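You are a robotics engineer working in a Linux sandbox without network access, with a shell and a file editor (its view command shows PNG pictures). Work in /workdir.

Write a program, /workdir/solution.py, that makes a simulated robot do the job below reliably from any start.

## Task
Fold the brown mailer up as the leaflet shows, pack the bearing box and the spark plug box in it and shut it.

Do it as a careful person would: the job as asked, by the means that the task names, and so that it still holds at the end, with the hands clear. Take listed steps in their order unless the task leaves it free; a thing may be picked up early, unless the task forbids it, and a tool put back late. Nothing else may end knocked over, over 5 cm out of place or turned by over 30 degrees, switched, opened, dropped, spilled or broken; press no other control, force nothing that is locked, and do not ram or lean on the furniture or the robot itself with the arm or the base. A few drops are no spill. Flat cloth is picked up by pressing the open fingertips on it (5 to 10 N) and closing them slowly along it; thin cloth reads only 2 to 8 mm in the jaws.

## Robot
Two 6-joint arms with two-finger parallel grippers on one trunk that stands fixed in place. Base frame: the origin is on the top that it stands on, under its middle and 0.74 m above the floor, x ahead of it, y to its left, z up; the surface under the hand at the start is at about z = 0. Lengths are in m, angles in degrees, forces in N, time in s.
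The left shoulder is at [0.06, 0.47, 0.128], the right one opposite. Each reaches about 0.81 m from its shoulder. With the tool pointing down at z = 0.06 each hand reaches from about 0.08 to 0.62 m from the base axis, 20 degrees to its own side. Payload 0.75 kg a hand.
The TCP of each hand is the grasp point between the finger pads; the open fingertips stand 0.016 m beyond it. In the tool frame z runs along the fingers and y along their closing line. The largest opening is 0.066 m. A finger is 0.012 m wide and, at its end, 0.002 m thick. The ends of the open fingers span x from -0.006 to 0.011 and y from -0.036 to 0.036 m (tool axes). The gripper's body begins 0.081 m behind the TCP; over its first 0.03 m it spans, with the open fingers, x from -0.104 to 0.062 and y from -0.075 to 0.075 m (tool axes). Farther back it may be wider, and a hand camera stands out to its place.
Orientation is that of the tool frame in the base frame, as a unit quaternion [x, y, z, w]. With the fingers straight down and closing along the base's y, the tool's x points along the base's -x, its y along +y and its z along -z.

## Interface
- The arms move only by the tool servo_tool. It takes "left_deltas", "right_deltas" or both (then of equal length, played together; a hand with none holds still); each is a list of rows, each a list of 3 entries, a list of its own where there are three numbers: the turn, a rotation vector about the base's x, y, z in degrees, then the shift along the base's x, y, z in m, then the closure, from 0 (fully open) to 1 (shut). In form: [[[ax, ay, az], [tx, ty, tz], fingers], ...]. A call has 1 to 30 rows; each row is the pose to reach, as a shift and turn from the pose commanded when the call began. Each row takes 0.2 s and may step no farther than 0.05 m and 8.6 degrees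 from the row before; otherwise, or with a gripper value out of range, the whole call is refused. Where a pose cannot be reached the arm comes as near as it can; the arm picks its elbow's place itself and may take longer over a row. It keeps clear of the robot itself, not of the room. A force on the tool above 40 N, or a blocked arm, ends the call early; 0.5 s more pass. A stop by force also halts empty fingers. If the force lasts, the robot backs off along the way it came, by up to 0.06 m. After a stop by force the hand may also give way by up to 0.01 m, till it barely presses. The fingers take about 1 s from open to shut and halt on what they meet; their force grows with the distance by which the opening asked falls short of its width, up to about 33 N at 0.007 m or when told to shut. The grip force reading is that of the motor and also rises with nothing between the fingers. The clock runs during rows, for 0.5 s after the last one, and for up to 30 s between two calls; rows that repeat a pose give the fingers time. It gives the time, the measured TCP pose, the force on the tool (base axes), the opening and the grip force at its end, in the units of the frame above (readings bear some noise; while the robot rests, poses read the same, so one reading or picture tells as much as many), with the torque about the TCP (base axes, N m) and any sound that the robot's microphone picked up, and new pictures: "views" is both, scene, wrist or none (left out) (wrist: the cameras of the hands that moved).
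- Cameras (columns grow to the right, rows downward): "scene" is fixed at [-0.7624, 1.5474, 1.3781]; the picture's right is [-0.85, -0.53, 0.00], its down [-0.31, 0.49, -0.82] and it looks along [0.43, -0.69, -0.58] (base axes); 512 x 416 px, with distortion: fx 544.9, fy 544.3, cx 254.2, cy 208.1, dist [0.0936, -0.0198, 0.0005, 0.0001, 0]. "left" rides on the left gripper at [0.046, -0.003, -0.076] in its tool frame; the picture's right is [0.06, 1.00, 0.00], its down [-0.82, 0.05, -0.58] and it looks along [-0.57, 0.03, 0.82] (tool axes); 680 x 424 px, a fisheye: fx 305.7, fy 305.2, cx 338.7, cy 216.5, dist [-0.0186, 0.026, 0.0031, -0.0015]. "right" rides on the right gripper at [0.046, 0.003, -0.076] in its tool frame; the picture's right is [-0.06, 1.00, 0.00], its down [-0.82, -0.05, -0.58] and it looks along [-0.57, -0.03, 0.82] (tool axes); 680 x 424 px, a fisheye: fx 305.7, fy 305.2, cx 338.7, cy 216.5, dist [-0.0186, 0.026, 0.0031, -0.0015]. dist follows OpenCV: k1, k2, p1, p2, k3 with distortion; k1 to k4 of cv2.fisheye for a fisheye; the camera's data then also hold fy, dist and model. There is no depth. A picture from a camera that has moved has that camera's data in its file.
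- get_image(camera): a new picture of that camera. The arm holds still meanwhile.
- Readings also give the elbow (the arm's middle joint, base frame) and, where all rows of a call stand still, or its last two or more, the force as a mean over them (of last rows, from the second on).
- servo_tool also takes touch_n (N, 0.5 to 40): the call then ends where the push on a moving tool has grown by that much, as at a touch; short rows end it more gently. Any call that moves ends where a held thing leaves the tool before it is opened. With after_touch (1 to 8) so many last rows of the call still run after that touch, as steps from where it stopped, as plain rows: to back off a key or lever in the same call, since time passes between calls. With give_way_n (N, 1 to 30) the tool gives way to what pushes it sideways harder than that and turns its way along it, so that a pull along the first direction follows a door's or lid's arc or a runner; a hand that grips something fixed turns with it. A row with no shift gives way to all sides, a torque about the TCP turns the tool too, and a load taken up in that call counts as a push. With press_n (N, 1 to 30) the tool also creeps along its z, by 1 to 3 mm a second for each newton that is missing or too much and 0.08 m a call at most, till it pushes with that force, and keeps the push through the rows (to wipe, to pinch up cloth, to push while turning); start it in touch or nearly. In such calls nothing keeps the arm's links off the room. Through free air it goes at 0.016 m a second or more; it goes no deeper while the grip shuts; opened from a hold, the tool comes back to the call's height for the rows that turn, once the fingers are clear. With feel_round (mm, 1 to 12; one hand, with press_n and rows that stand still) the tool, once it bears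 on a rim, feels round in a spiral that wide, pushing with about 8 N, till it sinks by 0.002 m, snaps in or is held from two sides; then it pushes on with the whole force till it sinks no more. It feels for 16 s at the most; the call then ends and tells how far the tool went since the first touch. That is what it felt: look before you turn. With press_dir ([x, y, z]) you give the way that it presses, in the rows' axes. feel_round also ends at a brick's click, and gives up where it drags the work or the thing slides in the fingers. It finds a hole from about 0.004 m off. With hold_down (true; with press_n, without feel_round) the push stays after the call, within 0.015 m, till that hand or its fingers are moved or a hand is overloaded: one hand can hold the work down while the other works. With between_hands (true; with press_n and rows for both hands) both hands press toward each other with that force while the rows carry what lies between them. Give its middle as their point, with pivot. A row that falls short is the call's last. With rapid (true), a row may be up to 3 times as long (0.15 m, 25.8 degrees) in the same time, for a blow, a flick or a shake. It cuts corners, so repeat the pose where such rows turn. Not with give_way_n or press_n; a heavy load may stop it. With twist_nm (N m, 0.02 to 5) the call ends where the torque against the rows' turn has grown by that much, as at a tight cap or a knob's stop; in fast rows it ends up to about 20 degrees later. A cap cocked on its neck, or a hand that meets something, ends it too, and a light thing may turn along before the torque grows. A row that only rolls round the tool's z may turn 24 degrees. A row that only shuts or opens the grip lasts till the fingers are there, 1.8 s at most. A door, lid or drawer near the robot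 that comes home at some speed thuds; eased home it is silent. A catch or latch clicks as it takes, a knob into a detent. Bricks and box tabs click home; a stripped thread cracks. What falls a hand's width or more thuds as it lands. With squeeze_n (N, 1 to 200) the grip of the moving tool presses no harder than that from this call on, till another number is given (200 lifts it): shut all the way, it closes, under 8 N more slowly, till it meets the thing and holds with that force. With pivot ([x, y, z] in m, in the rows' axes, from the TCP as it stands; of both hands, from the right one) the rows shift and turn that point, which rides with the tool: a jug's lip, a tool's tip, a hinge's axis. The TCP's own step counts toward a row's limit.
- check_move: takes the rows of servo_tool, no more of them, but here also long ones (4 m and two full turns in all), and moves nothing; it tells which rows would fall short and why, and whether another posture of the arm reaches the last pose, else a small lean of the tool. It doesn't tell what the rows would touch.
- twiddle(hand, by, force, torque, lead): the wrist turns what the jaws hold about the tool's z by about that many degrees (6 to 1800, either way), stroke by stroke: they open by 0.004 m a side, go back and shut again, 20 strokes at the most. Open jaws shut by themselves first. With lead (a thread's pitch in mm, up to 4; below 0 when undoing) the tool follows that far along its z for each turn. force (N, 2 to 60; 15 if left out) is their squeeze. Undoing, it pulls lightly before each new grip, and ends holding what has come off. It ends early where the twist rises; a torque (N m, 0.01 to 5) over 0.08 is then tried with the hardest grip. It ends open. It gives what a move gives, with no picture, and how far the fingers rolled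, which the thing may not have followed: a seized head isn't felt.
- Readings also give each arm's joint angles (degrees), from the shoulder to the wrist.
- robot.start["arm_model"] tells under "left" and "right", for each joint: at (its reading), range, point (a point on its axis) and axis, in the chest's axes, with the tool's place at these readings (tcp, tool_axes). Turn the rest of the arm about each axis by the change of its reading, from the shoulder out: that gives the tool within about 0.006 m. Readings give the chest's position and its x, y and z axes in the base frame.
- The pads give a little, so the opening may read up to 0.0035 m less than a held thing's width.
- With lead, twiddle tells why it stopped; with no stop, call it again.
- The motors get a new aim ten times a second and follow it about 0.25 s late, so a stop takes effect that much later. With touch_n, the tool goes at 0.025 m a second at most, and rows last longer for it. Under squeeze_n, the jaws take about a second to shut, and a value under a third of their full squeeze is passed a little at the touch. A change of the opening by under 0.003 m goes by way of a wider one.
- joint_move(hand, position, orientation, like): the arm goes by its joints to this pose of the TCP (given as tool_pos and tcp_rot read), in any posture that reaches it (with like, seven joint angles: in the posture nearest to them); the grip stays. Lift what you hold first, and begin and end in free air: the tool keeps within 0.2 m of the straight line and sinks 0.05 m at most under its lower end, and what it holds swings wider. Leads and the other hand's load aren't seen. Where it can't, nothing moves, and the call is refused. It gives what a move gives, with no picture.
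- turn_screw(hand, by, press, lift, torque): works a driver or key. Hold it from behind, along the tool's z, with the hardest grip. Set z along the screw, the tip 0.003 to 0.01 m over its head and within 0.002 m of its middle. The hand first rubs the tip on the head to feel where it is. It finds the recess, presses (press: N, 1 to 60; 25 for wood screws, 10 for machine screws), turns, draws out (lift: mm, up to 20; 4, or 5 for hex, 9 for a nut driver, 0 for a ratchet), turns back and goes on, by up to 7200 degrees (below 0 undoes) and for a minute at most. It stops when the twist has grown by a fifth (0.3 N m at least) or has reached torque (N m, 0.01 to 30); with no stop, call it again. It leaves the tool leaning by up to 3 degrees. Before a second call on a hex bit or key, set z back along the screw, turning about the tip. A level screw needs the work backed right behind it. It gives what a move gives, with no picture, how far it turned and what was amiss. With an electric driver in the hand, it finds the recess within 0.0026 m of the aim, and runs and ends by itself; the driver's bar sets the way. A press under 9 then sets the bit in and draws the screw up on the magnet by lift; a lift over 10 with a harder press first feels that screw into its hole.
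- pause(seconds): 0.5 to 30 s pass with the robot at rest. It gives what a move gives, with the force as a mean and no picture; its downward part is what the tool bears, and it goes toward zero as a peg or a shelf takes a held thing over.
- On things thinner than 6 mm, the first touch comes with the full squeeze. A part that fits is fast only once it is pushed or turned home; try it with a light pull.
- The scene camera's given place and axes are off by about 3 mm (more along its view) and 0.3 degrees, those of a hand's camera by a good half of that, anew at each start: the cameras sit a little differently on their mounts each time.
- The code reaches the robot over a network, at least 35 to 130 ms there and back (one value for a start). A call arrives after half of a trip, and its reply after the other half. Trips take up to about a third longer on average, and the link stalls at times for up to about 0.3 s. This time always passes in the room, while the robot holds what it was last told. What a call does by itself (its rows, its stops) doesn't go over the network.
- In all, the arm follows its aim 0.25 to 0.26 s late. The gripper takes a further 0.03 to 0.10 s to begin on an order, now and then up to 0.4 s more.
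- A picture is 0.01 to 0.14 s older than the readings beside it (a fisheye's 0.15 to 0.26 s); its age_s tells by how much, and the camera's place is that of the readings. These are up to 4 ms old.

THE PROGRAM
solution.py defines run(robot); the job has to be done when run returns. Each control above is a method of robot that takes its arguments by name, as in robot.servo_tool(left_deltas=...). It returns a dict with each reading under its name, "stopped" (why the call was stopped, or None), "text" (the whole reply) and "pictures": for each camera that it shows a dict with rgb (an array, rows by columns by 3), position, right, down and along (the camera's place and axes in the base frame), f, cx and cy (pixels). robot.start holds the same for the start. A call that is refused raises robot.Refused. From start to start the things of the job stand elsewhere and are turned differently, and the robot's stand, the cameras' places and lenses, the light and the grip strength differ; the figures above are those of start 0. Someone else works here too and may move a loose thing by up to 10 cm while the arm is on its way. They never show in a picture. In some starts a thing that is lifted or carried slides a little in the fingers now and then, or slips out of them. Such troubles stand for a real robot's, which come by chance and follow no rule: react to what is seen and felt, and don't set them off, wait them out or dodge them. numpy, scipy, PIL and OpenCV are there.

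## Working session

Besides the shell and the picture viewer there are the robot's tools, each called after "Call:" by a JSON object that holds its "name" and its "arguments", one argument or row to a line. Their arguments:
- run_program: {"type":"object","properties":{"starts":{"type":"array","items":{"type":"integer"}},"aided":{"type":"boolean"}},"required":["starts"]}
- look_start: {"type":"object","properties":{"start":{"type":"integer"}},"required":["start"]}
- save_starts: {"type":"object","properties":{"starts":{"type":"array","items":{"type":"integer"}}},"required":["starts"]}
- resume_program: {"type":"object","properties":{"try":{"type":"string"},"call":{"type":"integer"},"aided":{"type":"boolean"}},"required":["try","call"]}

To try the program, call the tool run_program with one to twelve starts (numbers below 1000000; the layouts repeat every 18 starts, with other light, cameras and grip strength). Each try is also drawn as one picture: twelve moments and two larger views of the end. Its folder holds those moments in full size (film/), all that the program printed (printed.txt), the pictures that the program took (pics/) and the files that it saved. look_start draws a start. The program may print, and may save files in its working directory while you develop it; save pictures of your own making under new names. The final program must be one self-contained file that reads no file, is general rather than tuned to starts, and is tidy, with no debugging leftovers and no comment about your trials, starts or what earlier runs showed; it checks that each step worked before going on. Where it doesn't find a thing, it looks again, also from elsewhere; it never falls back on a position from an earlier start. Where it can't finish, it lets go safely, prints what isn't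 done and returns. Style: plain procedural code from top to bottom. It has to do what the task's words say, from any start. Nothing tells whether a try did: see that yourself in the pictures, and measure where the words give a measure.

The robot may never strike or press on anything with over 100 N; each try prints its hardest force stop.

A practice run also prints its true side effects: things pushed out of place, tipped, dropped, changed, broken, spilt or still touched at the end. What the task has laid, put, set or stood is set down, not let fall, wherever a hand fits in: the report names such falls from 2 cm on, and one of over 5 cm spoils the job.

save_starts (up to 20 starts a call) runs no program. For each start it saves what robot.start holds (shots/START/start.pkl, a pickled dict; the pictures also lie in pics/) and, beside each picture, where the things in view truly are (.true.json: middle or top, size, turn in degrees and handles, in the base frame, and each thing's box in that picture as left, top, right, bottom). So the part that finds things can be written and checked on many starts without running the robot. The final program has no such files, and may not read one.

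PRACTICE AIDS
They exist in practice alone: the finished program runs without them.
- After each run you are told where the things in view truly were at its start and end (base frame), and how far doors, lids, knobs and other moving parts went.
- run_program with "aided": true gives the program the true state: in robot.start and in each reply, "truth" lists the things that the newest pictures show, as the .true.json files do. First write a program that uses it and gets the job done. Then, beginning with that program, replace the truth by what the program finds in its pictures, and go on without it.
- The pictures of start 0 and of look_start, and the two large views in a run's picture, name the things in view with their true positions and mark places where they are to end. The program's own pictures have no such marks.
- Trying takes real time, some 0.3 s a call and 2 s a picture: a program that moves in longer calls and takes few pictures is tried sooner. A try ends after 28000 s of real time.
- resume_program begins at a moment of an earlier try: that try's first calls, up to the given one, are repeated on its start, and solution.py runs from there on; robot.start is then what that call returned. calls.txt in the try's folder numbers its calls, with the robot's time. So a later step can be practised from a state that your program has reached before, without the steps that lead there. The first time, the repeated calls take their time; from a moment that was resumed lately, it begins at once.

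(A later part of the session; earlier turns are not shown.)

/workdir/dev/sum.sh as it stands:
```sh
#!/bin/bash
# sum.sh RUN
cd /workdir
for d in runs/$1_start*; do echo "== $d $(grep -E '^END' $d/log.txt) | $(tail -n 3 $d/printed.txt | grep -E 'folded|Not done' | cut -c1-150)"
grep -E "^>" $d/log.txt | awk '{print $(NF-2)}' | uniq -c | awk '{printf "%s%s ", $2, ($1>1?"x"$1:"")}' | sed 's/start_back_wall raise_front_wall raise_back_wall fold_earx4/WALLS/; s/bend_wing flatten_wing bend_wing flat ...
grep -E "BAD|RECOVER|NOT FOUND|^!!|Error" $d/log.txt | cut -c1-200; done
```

Call:
{"name": "run_program", "arguments": {
  "starts": [56,58,59,66,64],
  "aided": true
}}

```text
start 56: the program ran to its end; ended at 1890 s after 845 calls; force stops 1, the hardest at 40 N; side effects: none; picture: runs/084_start56/film.png
truly, at the start (base frame, m): brown mailer middle [0.179, 0.071, 0.002], turned 113.0 degrees; bearing box middle [0.228, 0.32, 0.009], turned -46.0 degrees; brown mailer inside top [0.175, 0.07, 0.003], turned 113.0 degrees; spark plug box middle [0.179, -0.283, 0.011], turned 137.0 degrees; brown mailer left front ear middle [0.304, 0.0, 0.002], turned to -0.0 degrees (shut 90.0, open 0.0); brown mailer left wall top middle [0.242, -0.076, 0.002], turned to 0.0 degrees (shut 90.0, open 0.0); brown mailer left outer wall middle [0.228, -0.044, 0.002], turned to -0.0 degrees (shut 90.0, open 0.0); brown mailer left inner wall middle [0.255, -0.107, 0.002], turned to 0.0 degrees (shut 90.0, open 0.0); brown mailer left back ear middle [0.144, -0.068, 0.002], turned to 0.0 degrees (shut 90.0, open 0.0); brown mailer front wall middle [0.26, 0.106, 0.002], turned to 0.0 degrees (shut 90.0, open 0.0); brown mailer back wall middle [0.098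, 0.037, 0.002], turned to -0.0 degrees (shut 90.0, open 0.0); brown mailer right front ear middle [0.214, 0.211, 0.002], turned to -0.0 degrees (shut 90.0, open 0.0); brown mailer left lid wing middle [0.059, -0.094, 0.002], turned to 0.0 degrees (shut 90.0, open 0.0); brown mailer lid middle [0.019, 0.003, 0.002], turned to -0.0 degrees (shut 90.0, open 0.0); brown mailer right outer wall middle [0.13, 0.187, 0.002], turned to -0.0 degrees (shut 90.0, open 0.0); brown mailer right back ear middle [0.054, 0.143, 0.002], turned to 0.0 degrees (shut 90.0, open 0.0)
truly, at the end (base frame, m): brown mailer middle [0.267, 0.006, 0.002], turned -86.0 degrees; bearing box middle [0.269, 0.03, 0.012], turned -176.0 degrees; brown mailer inside top [0.271, 0.006, 0.003], turned -86.0 degrees; spark plug box middle [0.278, -0.031, 0.014], turned -174.0 degrees; brown mailer tuck flap middle [0.216, 0.002, 0.145], turned to -2.2 degrees (shut 90.0, open 0.0); brown mailer left lid wing middle [0.263, 0.087, 0.077], turned to 93.0 degrees (shut 90.0, open 0.0); brown mailer left wall top middle [0.261, 0.096, 0.065], turned to 87.2 degrees (shut 90.0, open 0.0); brown mailer right lid wing middle [0.275, -0.074, 0.078], turned to 93.5 degrees (shut 90.0, open 0.0); brown mailer right wall top middle [0.274, -0.084, 0.065], turned to 82.3 degrees (shut 90.0, open 0.0); brown mailer left outer wall middle [0.26, 0.099, 0.033], turned to 89.6 degrees (shut 90.0, open 0.0); brown mailer left inner wall middle [0.261, 0.092, 0.034], turned to 92.2 degrees (shut 90.0, open 0.0); brown mailer lid middle [0.283, 0.007, 0.096], turned to 58.1 degrees (shut 90.0, open 0.0); brown mailer right outer wall middle [0.274, -0.087, 0.033], turned to 89.6 degrees (shut 90.0, open 0.0); brown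 mailer right inner wall middle [0.274, -0.08, 0.034], turned to 97.0 degrees (shut 90.0, open 0.0); brown mailer front wall middle [0.211, 0.002, 0.033], turned to 91.1 degrees (shut 90.0, open 0.0); brown mailer back wall middle [0.326, 0.01, 0.033], turned to 86.5 degrees (shut 90.0, open 0.0)
truly, parts that move: brown mailer left front ear turns from 90 (shut) to 0 (open) degrees: -0 at the start, -24.7 to 153.4 on the way, 89.5 at the end; brown mailer left wall top turns from 90 (shut) to 0 (open) degrees: 0 at the start, -0.4 to 97.8 on the way, 87.2 at the end; brown mailer left outer wall turns from 90 (shut) to 0 (open) degrees: -0 at the start, -0.2 to 90.4 on the way, 89.6 at the end; brown mailer left inner wall turns from 90 (shut) to 0 (open) degrees: 0 at the start, 0 to 109.8 on the way, 92.2 at the end; brown mailer left back ear turns from 90 (shut) to 0 (open) degrees: 0 at the start, -22.3 to 149.9 on the way, 89.5 at the end; brown mailer front wall turns from 90 (shut) to 0 (open) degrees: 0 at the start, 0 to 145.3 on the way, 91.1 at the end; brown mailer back wall turns from 90 (shut) to 0 (open) degrees: -0 at the start, -0 to 145.8 on the way, 86.5 at the end; brown mailer right front ear turns from 90 (shut) to 0 (open) degrees: -0 at the start, -24.7 to 148.9 on the way, 89.5 at the end
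pack the bearing box: fault
pack the bearing box: stopped in row 11 (left hand): the held thing left the tool; the commanded pose is now the measured one
shut the lid: stopped in row 4 (left hand): the force on the tool passed its limit at 40 N (the readings are from after the stop); the commanded pose is now the measured one
Stopped: could not shut the lid. Not done: packing the spark plug box, shutting the lid.

start 58: the program ran to its end; ended at 1801 s after 802 calls; force stops 0; side effects: none; picture: runs/084_start58/film.png
truly, at the start (base frame, m): brown mailer middle [0.175, 0.114, 0.002], turned 61.0 degrees; bearing box middle [0.279, 0.446, 0.009], turned -125.0 degrees; brown mailer inside top [0.172, 0.116, 0.003], turned 61.0 degrees; spark plug box middle [0.076, -0.227, 0.011], turned 62.0 degrees; brown mailer right inner wall middle [0.27, 0.283, 0.002], turned to 0.0 degrees (shut 90.0, open 0.0); brown mailer right wall top middle [0.254, 0.253, 0.002], turned to 0.0 degrees (shut 90.0, open 0.0); brown mailer right outer wall middle [0.236, 0.223, 0.002], turned to -0.0 degrees (shut 90.0, open 0.0); brown mailer right back ear middle [0.156, 0.257, 0.002], turned to 0.0 degrees (shut 90.0, open 0.0); brown mailer right front ear middle [0.307, 0.172, 0.002], turned to -0.0 degrees (shut 90.0, open 0.0); brown mailer right lid wing middle [0.075, 0.292, 0.002], turned to 0.0 degrees (shut 90.0, open 0.0); brown mailer back wall middle [0.098, 0.157, 0.002], turned to -0.0 degrees (shut 90.0, open 0.0); brown mailer front wall middle [0.252, 0.071, 0.002], turned to 0.0 degrees (shut 90.0, open 0.0); brown mailer lid middle [0.023, 0.2, 0.002], turned to -0.0 degrees (shut 90.0, open 0.0); brown mailer tuck flap middle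 [-0.049, 0.24, 0.002], turned to -0.0 degrees (shut 90.0, open 0.0)
truly, at the end (base frame, m): brown mailer middle [0.266, 0.017, 0.002], turned -96.0 degrees; bearing box middle [0.269, 0.042, 0.012], turned 84.0 degrees; brown mailer inside top [0.27, 0.017, 0.003], turned -96.0 degrees; spark plug box middle [0.264, -0.02, 0.014], turned 174.0 degrees; brown mailer tuck flap middle [0.203, 0.024, 0.122], turned to 42.0 degrees (shut 90.0, open 0.0); brown mailer left lid wing middle [0.271, 0.099, 0.076], turned to 91.4 degrees (shut 90.0, open 0.0); brown mailer left wall top middle [0.276, 0.107, 0.065], turned to 83.1 degrees (shut 90.0, open 0.0); brown mailer right lid wing middle [0.253, -0.063, 0.076], turned to 91.9 degrees (shut 90.0, open 0.0); brown mailer right wall top middle [0.256, -0.072, 0.065], turned to 82.1 degrees (shut 90.0, open 0.0); brown mailer lid middle [0.276, 0.016, 0.095], turned to 54.7 degrees (shut 90.0, open 0.0); brown mailer left outer wall middle [0.276, 0.11, 0.033], turned to 89.6 degrees (shut 90.0, open 0.0); brown mailer right outer wall middle [0.256, -0.076, 0.033], turned to 89.6 degrees (shut 90.0, open 0.0); brown mailer front wall middle [0.21, 0.024, 0.033], turned to 91.2 degrees (shut 90.0, open 0.0); brown mailer back wall middle [0.322, 0.011, 0.033], turned to 91.1 degrees (shut 90.0, open 0.0)
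truly, parts that move: brown mailer right inner wall turns from 90 (shut) to 0 (open) degrees: 0 at the start, 0 to 102.8 on the way, 97.2 at the end; brown mailer right wall top turns from 90 (shut) to 0 (open) degrees: 0 at the start, -0.4 to 98.1 on the way, 82.1 at the end; brown mailer right outer wall turns from 90 (shut) to 0 (open) degrees: -0 at the start, -0.2 to 90.5 on the way, 89.6 at the end; brown mailer right back ear turns from 90 (shut) to 0 (open) degrees: 0 at the start, -21.6 to 151.8 on the way, 89.5 at the end; brown mailer right front ear turns from 90 (shut) to 0 (open) degrees: -0 at the start, -25.9 to 152.9 on the way, 89.5 at the end; brown mailer right lid wing turns from 90 (shut) to 0 (open) degrees: 0 at the start, 0 to 159.9 on the way, 91.9 at the end; brown mailer back wall turns from 90 (shut) to 0 (open) degrees: -0 at the start, -0 to 145.6 on the way, 91.1 at the end; brown mailer front wall turns from 90 (shut) to 0 (open) degrees: 0 at the start, 0 to 145.8 on the way, 91.2 at the end
pack the bearing box: fault
Stopped: could not shut the lid. Not done: packing the spark plug box, shutting the lid.

start 59: the program ran to its end; ended at 1432 s after 613 calls; force stops 1, the hardest at 40 N; side effects: none; picture: runs/084_start59/film.png
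truly, at the start (base frame, m): brown mailer middle [0.139, -0.062, 0.002], turned 87.0 degrees; bearing box middle [-0.002, 0.259, 0.009], turned -26.0 degrees; brown mailer inside top [0.135, -0.062, 0.003], turned 87.0 degrees; spark plug box middle [0.313, -0.268, 0.011], turned -79.0 degrees; brown mailer right front ear middle [0.232, 0.048, 0.002], turned to -0.0 degrees (shut 90.0, open 0.0); brown mailer front wall middle [0.227, -0.067, 0.002], turned to 0.0 degrees (shut 90.0, open 0.0); brown mailer right outer wall middle [0.146, 0.063, 0.002], turned to -0.0 degrees (shut 90.0, open 0.0); brown mailer right wall top middle [0.148, 0.097, 0.002], turned to 0.0 degrees (shut 90.0, open 0.0); brown mailer right inner wall middle [0.149, 0.132, 0.002], turned to 0.0 degrees (shut 90.0, open 0.0); brown mailer left front ear middle [0.219, -0.182, 0.002], turned to -0.0 degrees (shut 90.0, open 0.0); brown mailer left inner wall middle [0.128, -0.256, 0.002], turned to 0.0 degrees (shut 90.0, open 0.0); brown mailer right back ear middle [0.059, 0.057, 0.002], turned to 0.0 degrees (shut 90.0, open 0.0); brown mailer left wall top middle [0.13, -0.222, 0.002], turned to 0.0 degrees (shut 90.0, open 0.0); brown mailer left outer wall middle [0.132, -0.187, 0.002], turned to -0.0 degrees (shut 90.0, open 0.0); brown mailer back wall middle [0.051, -0.057, 0.002], turned to -0.0 degrees (shut 90.0, open 0.0); brown mailer left back ear middle [0.046, -0.172, 0.002], turned to 0.0 degrees (shut 90.0, open 0.0)
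truly, at the end (base frame, m): brown mailer middle [0.258, -0.055, 0.002], turned -81.0 degrees; bearing box middle [0.255, -0.033, 0.012], turned -81.0 degrees; brown mailer inside top [0.262, -0.055, 0.003], turned -81.0 degrees; spark plug box middle [0.266, -0.091, 0.014], turned 9.0 degrees; brown mailer tuck flap middle [0.332, -0.044, 0.201], turned to -0.1 degrees (shut 90.0, open 0.0); brown mailer right wall top middle [0.272, -0.145, 0.065], turned to 83.2 degrees (shut 90.0, open 0.0); brown mailer left lid wing middle [0.308, 0.059, 0.119], turned to -1.3 degrees (shut 90.0, open 0.0); brown mailer right lid wing middle [0.34, -0.149, 0.119], turned to 0.7 degrees (shut 90.0, open 0.0); brown mailer lid middle [0.324, -0.045, 0.119], turned to -1.6 degrees (shut 90.0, open 0.0); brown mailer left wall top middle [0.244, 0.034, 0.065], turned to 80.6 degrees (shut 90.0, open 0.0); brown mailer front wall middle [0.202, -0.064, 0.033], turned to 90.9 degrees (shut 90.0, open 0.0); brown mailer right inner wall middle [0.271, -0.141, 0.034], turned to 96.1 degrees (shut 90.0, open 0.0); brown mailer right outer wall middle [0.272, -0.148, 0.033], turned to 89.6 degrees (shut 90.0, open 0.0); brown mailer left outer wall middle [0.243, 0.037, 0.033], turned to 89.6 degrees (shut 90.0, open 0.0); brown mailer right back ear middle [0.305, -0.139, 0.033], turned to 89.5 degrees (shut 90.0, open 0.0); brown mailer left inner wall middle [0.244, 0.03, 0.035], turned to 98.7 degrees (shut 90.0, open 0.0)
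truly, parts that move: brown mailer right front ear turns from 90 (shut) to 0 (open) degrees: -0 at the start, -27.9 to 151 on the way, 89.5 at the end; brown mailer front wall turns from 90 (shut) to 0 (open) degrees: 0 at the start, 0 to 146.9 on the way, 90.9 at the end; brown mailer right outer wall turns from 90 (shut) to 0 (open) degrees: -0 at the start, -0.1 to 90.5 on the way, 89.6 at the end; brown mailer right wall top turns from 90 (shut) to 0 (open) degrees: 0 at the start, -0.4 to 97.8 on the way, 83.2 at the end; brown mailer right inner wall turns from 90 (shut) to 0 (open) degrees: 0 at the start, 0 to 100.1 on the way, 96.1 at the end; brown mailer left front ear turns from 90 (shut) to 0 (open) degrees: -0 at the start, -27.9 to 153.3 on the way, 89.5 at the end; brown mailer left inner wall turns from 90 (shut) to 0 (open) degrees: 0 at the start, 0 to 106.5 on the way, 98.7 at the end; brown mailer right back ear turns from 90 (shut) to 0 (open) degrees: 0 at the start, -20 to 150.8 on the way, 89.5 at the end
fold the front wall: stopped in row 13 (right hand): the force on the tool passed its limit at 40 N (the readings are from after the stop); the commanded pose is now the measured one
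pack the bearing box: the bearing box is not between the fingers
pack the bearing box: fault
Stopped: the mailer is not seen in any shape that it should have. Not done: shutting the lid.

start 66: the program ran to its end; ended at 1243 s after 515 calls; force stops 0; side effects: none; picture: runs/084_start66/film.png
truly, at the start (base frame, m): brown mailer middle [0.183, 0.089, 0.002], turned -106.0 degrees; bearing box middle [0.219, -0.258, 0.009], turned 106.0 degrees; brown mailer inside top [0.187, 0.088, 0.003], turned -106.0 degrees; spark plug box middle [0.281, 0.385, 0.011], turned -164.0 degrees; brown mailer right lid wing middle [0.322, -0.061, 0.002], turned to 0.0 degrees (shut 90.0, open 0.0); brown mailer right back ear middle [0.234, -0.045, 0.002], turned to 0.0 degrees (shut 90.0, open 0.0); brown mailer back wall middle [0.268, 0.065, 0.002], turned to -0.0 degrees (shut 90.0, open 0.0); brown mailer lid middle [0.351, 0.041, 0.002], turned to -0.0 degrees (shut 90.0, open 0.0); brown mailer tuck flap middle [0.43, 0.018, 0.002], turned to -0.0 degrees (shut 90.0, open 0.0); brown mailer right outer wall middle [0.148, -0.031, 0.002], turned to -0.0 degrees (shut 90.0, open 0.0); brown mailer right wall top middle [0.139, -0.064, 0.002], turned to 0.0 degrees (shut 90.0, open 0.0); brown mailer left lid wing middle [0.38, 0.142, 0.002], turned to 0.0 degrees (shut 90.0, open 0.0); brown mailer left back ear middle [0.298, 0.176, 0.002], turned to 0.0 degrees (shut 90.0, open 0.0); brown mailer right inner wall middle [0.129, -0.097, 0.002], turned to 0.0 degrees (shut 90.0, open 0.0); mailer leaflet middle [0.564, -0.033, 0.133], turned -97.0 degrees; brown mailer right front ear middle [0.068, 0.003, 0.002], turned to -0.0 degrees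 (shut 90.0, open 0.0)
truly, at the end (base frame, m): brown mailer middle [0.259, -0.044, 0.002], turned -105.0 degrees; bearing box middle [0.256, -0.067, 0.012], turned -106.0 degrees; brown mailer inside top [0.263, -0.045, 0.003], turned -105.0 degrees; spark plug box middle [0.266, -0.008, 0.014], turned -15.0 degrees; brown mailer right lid wing middle [0.296, -0.163, 0.119], turned to -1.4 degrees (shut 90.0, open 0.0); brown mailer tuck flap middle [0.33, -0.063, 0.201], turned to -0.6 degrees (shut 90.0, open 0.0); brown mailer right wall top middle [0.236, -0.132, 0.065], turned to 82.0 degrees (shut 90.0, open 0.0); brown mailer lid middle [0.323, -0.061, 0.119], turned to -1.2 degrees (shut 90.0, open 0.0); brown mailer right outer wall middle [0.235, -0.135, 0.033], turned to 89.6 degrees (shut 90.0, open 0.0); brown mailer right inner wall middle [0.237, -0.128, 0.035], turned to 97.3 degrees (shut 90.0, open 0.0); brown mailer left wall top middle [0.282, 0.043, 0.065], turned to 82.2 degrees (shut 90.0, open 0.0); brown mailer front wall middle [0.205, -0.03, 0.033], turned to 90.7 degrees (shut 90.0, open 0.0); brown mailer left lid wing middle [0.35, 0.04, 0.119], turned to 0.2 degrees (shut 90.0, open 0.0); brown mailer left outer wall middle [0.283, 0.046, 0.033], turned to 89.6 degrees (shut 90.0, open 0.0); brown mailer left inner wall middle [0.281, 0.039, 0.034], turned to 97.1 degrees (shut 90.0, open 0.0); brown mailer back wall middle [0.316, -0.06, 0.033], turned to 85.9 degrees (shut 90.0, open 0.0)
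truly, parts that move: brown mailer right lid wing turns from 90 (shut) to 0 (open) degrees: 0 at the start, -1.4 to 5.5 on the way, -1.4 at the end; brown mailer right back ear turns from 90 (shut) to 0 (open) degrees: 0 at the start, -23.8 to 150 on the way, 89.5 at the end; brown mailer back wall turns from 90 (shut) to 0 (open) degrees: -0 at the start, -0 to 146.4 on the way, 85.9 at the end; brown mailer lid turns from 90 (shut) to 0 (open) degrees: -0 at the start, -12.6 to 26.8 on the way, -1.2 at the end; brown mailer tuck flap turns from 90 (shut) to 0 (open) degrees: -0 at the start, -0.9 to 0.1 on the way, -0.6 at the end; brown mailer right outer wall turns from 90 (shut) to 0 (open) degrees: -0 at the start, -0.1 to 90.4 on the way, 89.6 at the end; brown mailer right wall top turns from 90 (shut) to 0 (open) degrees: 0 at the start, -0.3 to 98.2 on the way, 82 at the end; brown mailer left lid wing turns from 90 (shut) to 0 (open) degrees: 0 at the start, 0 to 2 on the way, 0.2 at the end
pack the bearing box: fault
Stopped: the mailer is not seen in any shape that it should have. Not done: shutting the lid.

start 64: the program ran to its end; ended at 1681 s after 762 calls; force stops 0; side effects: none; picture: runs/084_start64/film.png
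truly, at the start (base frame, m): brown mailer middle [0.207, 0.04, 0.002], turned 102.0 degrees; bearing box middle [-0.002, 0.295, 0.009], turned 48.0 degrees; brown mailer inside top [0.203, 0.039, 0.003], turned 102.0 degrees; spark plug box middle [0.027, -0.297, 0.011], turned 36.0 degrees; brown mailer left front ear middle [0.316, -0.054, 0.002], turned to -0.0 degrees (shut 90.0, open 0.0); brown mailer left outer wall middle [0.234, -0.082, 0.002], turned to -0.0 degrees (shut 90.0, open 0.0); brown mailer left wall top middle [0.241, -0.117, 0.002], turned to 0.0 degrees (shut 90.0, open 0.0); brown mailer left inner wall middle [0.249, -0.15, 0.002], turned to 0.0 degrees (shut 90.0, open 0.0); brown mailer front wall middle [0.293, 0.058, 0.002], turned to 0.0 degrees (shut 90.0, open 0.0); brown mailer left back ear middle [0.147, -0.091, 0.002], turned to 0.0 degrees (shut 90.0, open 0.0); brown mailer right front ear middle [0.267, 0.17, 0.002], turned to -0.0 degrees (shut 90.0, open 0.0); brown mailer back wall middle [0.121, 0.021, 0.002], turned to -0.0 degrees (shut 90.0, open 0.0); brown mailer right inner wall middle [0.165, 0.229, 0.002], turned to 0.0 degrees (shut 90.0, open 0.0); brown mailer right wall top middle [0.173, 0.196, 0.002], turned to 0.0 degrees (shut 90.0, open 0.0); brown mailer right outer wall middle [0.18, 0.162, 0.002], turned to -0.0 degrees (shut 90.0, open 0.0); brown mailer left lid wing middle [0.059, -0.101, 0.002], turned to 0.0 degrees (shut 90.0, open 0.0)
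truly, at the end (base frame, m): brown mailer middle [0.258, 0.014, 0.002], turned -95.0 degrees; bearing box middle [0.26, 0.037, 0.012], turned -4.0 degrees; brown mailer inside top [0.262, 0.014, 0.003], turned -95.0 degrees; spark plug box middle [0.253, -0.021, 0.014], turned 175.0 degrees; brown mailer tuck flap middle [0.2, 0.019, 0.128], turned to 37.4 degrees (shut 90.0, open 0.0); brown mailer left lid wing middle [0.266, 0.094, 0.078], turned to 94.4 degrees (shut 90.0, open 0.0); brown mailer right lid wing middle [0.252, -0.067, 0.078], turned to 93.2 degrees (shut 90.0, open 0.0); brown mailer left wall top middle [0.266, 0.104, 0.065], turned to 82.3 degrees (shut 90.0, open 0.0); brown mailer right wall top middle [0.251, -0.076, 0.065], turned to 83.4 degrees (shut 90.0, open 0.0); brown mailer left outer wall middle [0.266, 0.107, 0.033], turned to 89.6 degrees (shut 90.0, open 0.0); brown mailer lid middle [0.273, 0.013, 0.097], turned to 56.6 degrees (shut 90.0, open 0.0); brown mailer right outer wall middle [0.25, -0.079, 0.033], turned to 89.6 degrees (shut 90.0, open 0.0); brown mailer front wall middle [0.203, 0.018, 0.033], turned to 91.2 degrees (shut 90.0, open 0.0); brown mailer back wall middle [0.316, 0.009, 0.033], turned to 87.7 degrees (shut 90.0, open 0.0)
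truly, parts that move: brown mailer left front ear turns from 90 (shut) to 0 (open) degrees: -0 at the start, -27.9 to 150.5 on the way, 89.5 at the end; brown mailer left outer wall turns from 90 (shut) to 0 (open) degrees: -0 at the start, -0.7 to 90.4 on the way, 89.6 at the end; brown mailer left wall top turns from 90 (shut) to 0 (open) degrees: 0 at the start, -0.4 to 97.9 on the way, 82.3 at the end; brown mailer left inner wall turns from 90 (shut) to 0 (open) degrees: 0 at the start, 0 to 99.3 on the way, 96.9 at the end; brown mailer front wall turns from 90 (shut) to 0 (open) degrees: 0 at the start, 0 to 146.7 on the way, 91.2 at the end; brown mailer left back ear turns from 90 (shut) to 0 (open) degrees: 0 at the start, -21.2 to 149.2 on the way, 89.5 at the end; brown mailer right front ear turns from 90 (shut) to 0 (open) degrees: -0 at the start, -27.9 to 153.8 on the way, 89.5 at the end; brown mailer back wall turns from 90 (shut) to 0 (open) degrees: -0 at the start, -0 to 145.4 on the way, 87.7 at the end
pack the bearing box: fault
Stopped: could not shut the lid. Not done: shutting the lid.
```

```bash
cd /workdir; ls; wc -l src/*.py; dev/sum.sh 084 | head -150
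```

```text
__pycache__
dev
old
pics
runs
shots
solution.py
src
start0
view
  310 src/10_motion.py
   50 src/20_mailer.py
  102 src/30_sight.py
  281 src/32_mailer_sight.py
   72 src/33_box_sight.py
   81 src/35_look.py
  157 src/40_hands.py
  706 src/50_job.py
 1759 total
== runs/084_start56 END 845 real 1767 cpu 46 | Stopped: could not shut the lid. Not done: packing the spark plug box, shutting the lid.
put_asidex2 place WALLS lock_side raise_side lock_side raise_side packx5 WINGS shut_lidx3 
!! pack the bearing box: fault
!! pack the bearing box: stopped in row 11 (left hand): the held thing left the tool; the commanded pose is now the measured one
!! shut the lid: stopped in row 4 (left hand): the force on the tool passed its limit at 40 N (the readings are from after the stop); the commanded pose is now the measured one
!! Stopped: could not shut the lid. Not done: packing the spark plug box, shutting the lid.
== runs/084_start58 END 802 real 1678 cpu 45 | Stopped: could not shut the lid. Not done: packing the spark plug box, shutting the lid.
put_aside place WALLS lock_side raise_side lock_side raise_side packx3 WINGS shut_lidx4 
!! pack the bearing box: fault
!! Stopped: could not shut the lid. Not done: packing the spark plug box, shutting the lid.
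== runs/084_start59 END 613 real 1184 cpu 42 | Stopped: the mailer is not seen in any shape that it should have. Not done: shutting the lid.
put_asidex2 place start_back_wall raise_front_wallx2 raise_back_wall fold_earx4 lock_side raise_side lock_side raise_side packx4 
!! fold the front wall: stopped in row 13 (right hand): the force on the tool passed its limit at 40 N (the readings are from after the stop); the commanded pose is now the measured one
!! pack the bearing box: the bearing box is not between the fingers
!! pack the bearing box: fault
  BAD bend n=601 t=1410 (250,10,-89) e(-66,2,-8.4) [7% 343/352] 
  BAD RECOVER n=601 t=1410 (250,10,-89) e(-66,2,-8.4) [7% 344/352] 
  BAD bend n=604 t=1414 (250,10,-89) e(-66,2,-8.4) [8% 321/333] 
  BAD RECOVER n=604 t=1414 (250,10,-89) e(-66,2,-8.4) [8% 321/333] 
  BAD bend n=607 t=1419 (250,10,-89) e(-66,2,-8.4) [7% 351/356] 
  BAD RECOVER n=607 t=1419 (250,10,-89) e(-66,2,-8.4) [7% 351/356] 
  BAD RECOVER n=607 t=1419 (250,10,-89) e(-66,2,-8.4) [7% 351/356] 
!! Stopped: the mailer is not seen in any shape that it should have. Not done: shutting the lid.
== runs/084_start64 END 762 real 1537 cpu 44 | Stopped: could not shut the lid. Not done: shutting the lid.
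put_aside place WALLS lock_side raise_side lock_side raise_side packx3 WINGS shut_lidx4 
!! pack the bearing box: fault
!! Stopped: could not shut the lid. Not done: shutting the lid.
== runs/084_start66 END 515 real 1017 cpu 38 | Stopped: the mailer is not seen in any shape that it should have. Not done: shutting the lid.
put_aside place WALLS lock_side raise_side lock_side raise_side packx3 
!! pack the bearing box: fault
  BAD bend n=503 t=1218 (250,11,-91) e(-51,-23,14.5) [8% 315/322] fw=90
  BAD RECOVER n=503 t=1218 (250,11,-91) e(-51,-23,14.5) [8% 315/322] 
  BAD bend n=506 t=1223 (250,11,-91) e(-51,-23,14.5) [10% 318/325] 
  BAD RECOVER n=506 t=1223 (250,11,-91) e(-51,-23,14.5) [10% 318/325] 
  BAD bend n=509 t=1228 (250,11,-91) e(-51,-23,14.5) [9% 307/311] 
  BAD RECOVER n=509 t=1228 (250,11,-91) e(-51,-23,14.5) [9% 306/310] 
  BAD RECOVER n=509 t=1228 (250,11,-91) e(-51,-23,14.5) [9% 306/310] 
!! Stopped: the mailer is not seen in any shape that it should have. Not done: shutting the lid.
```

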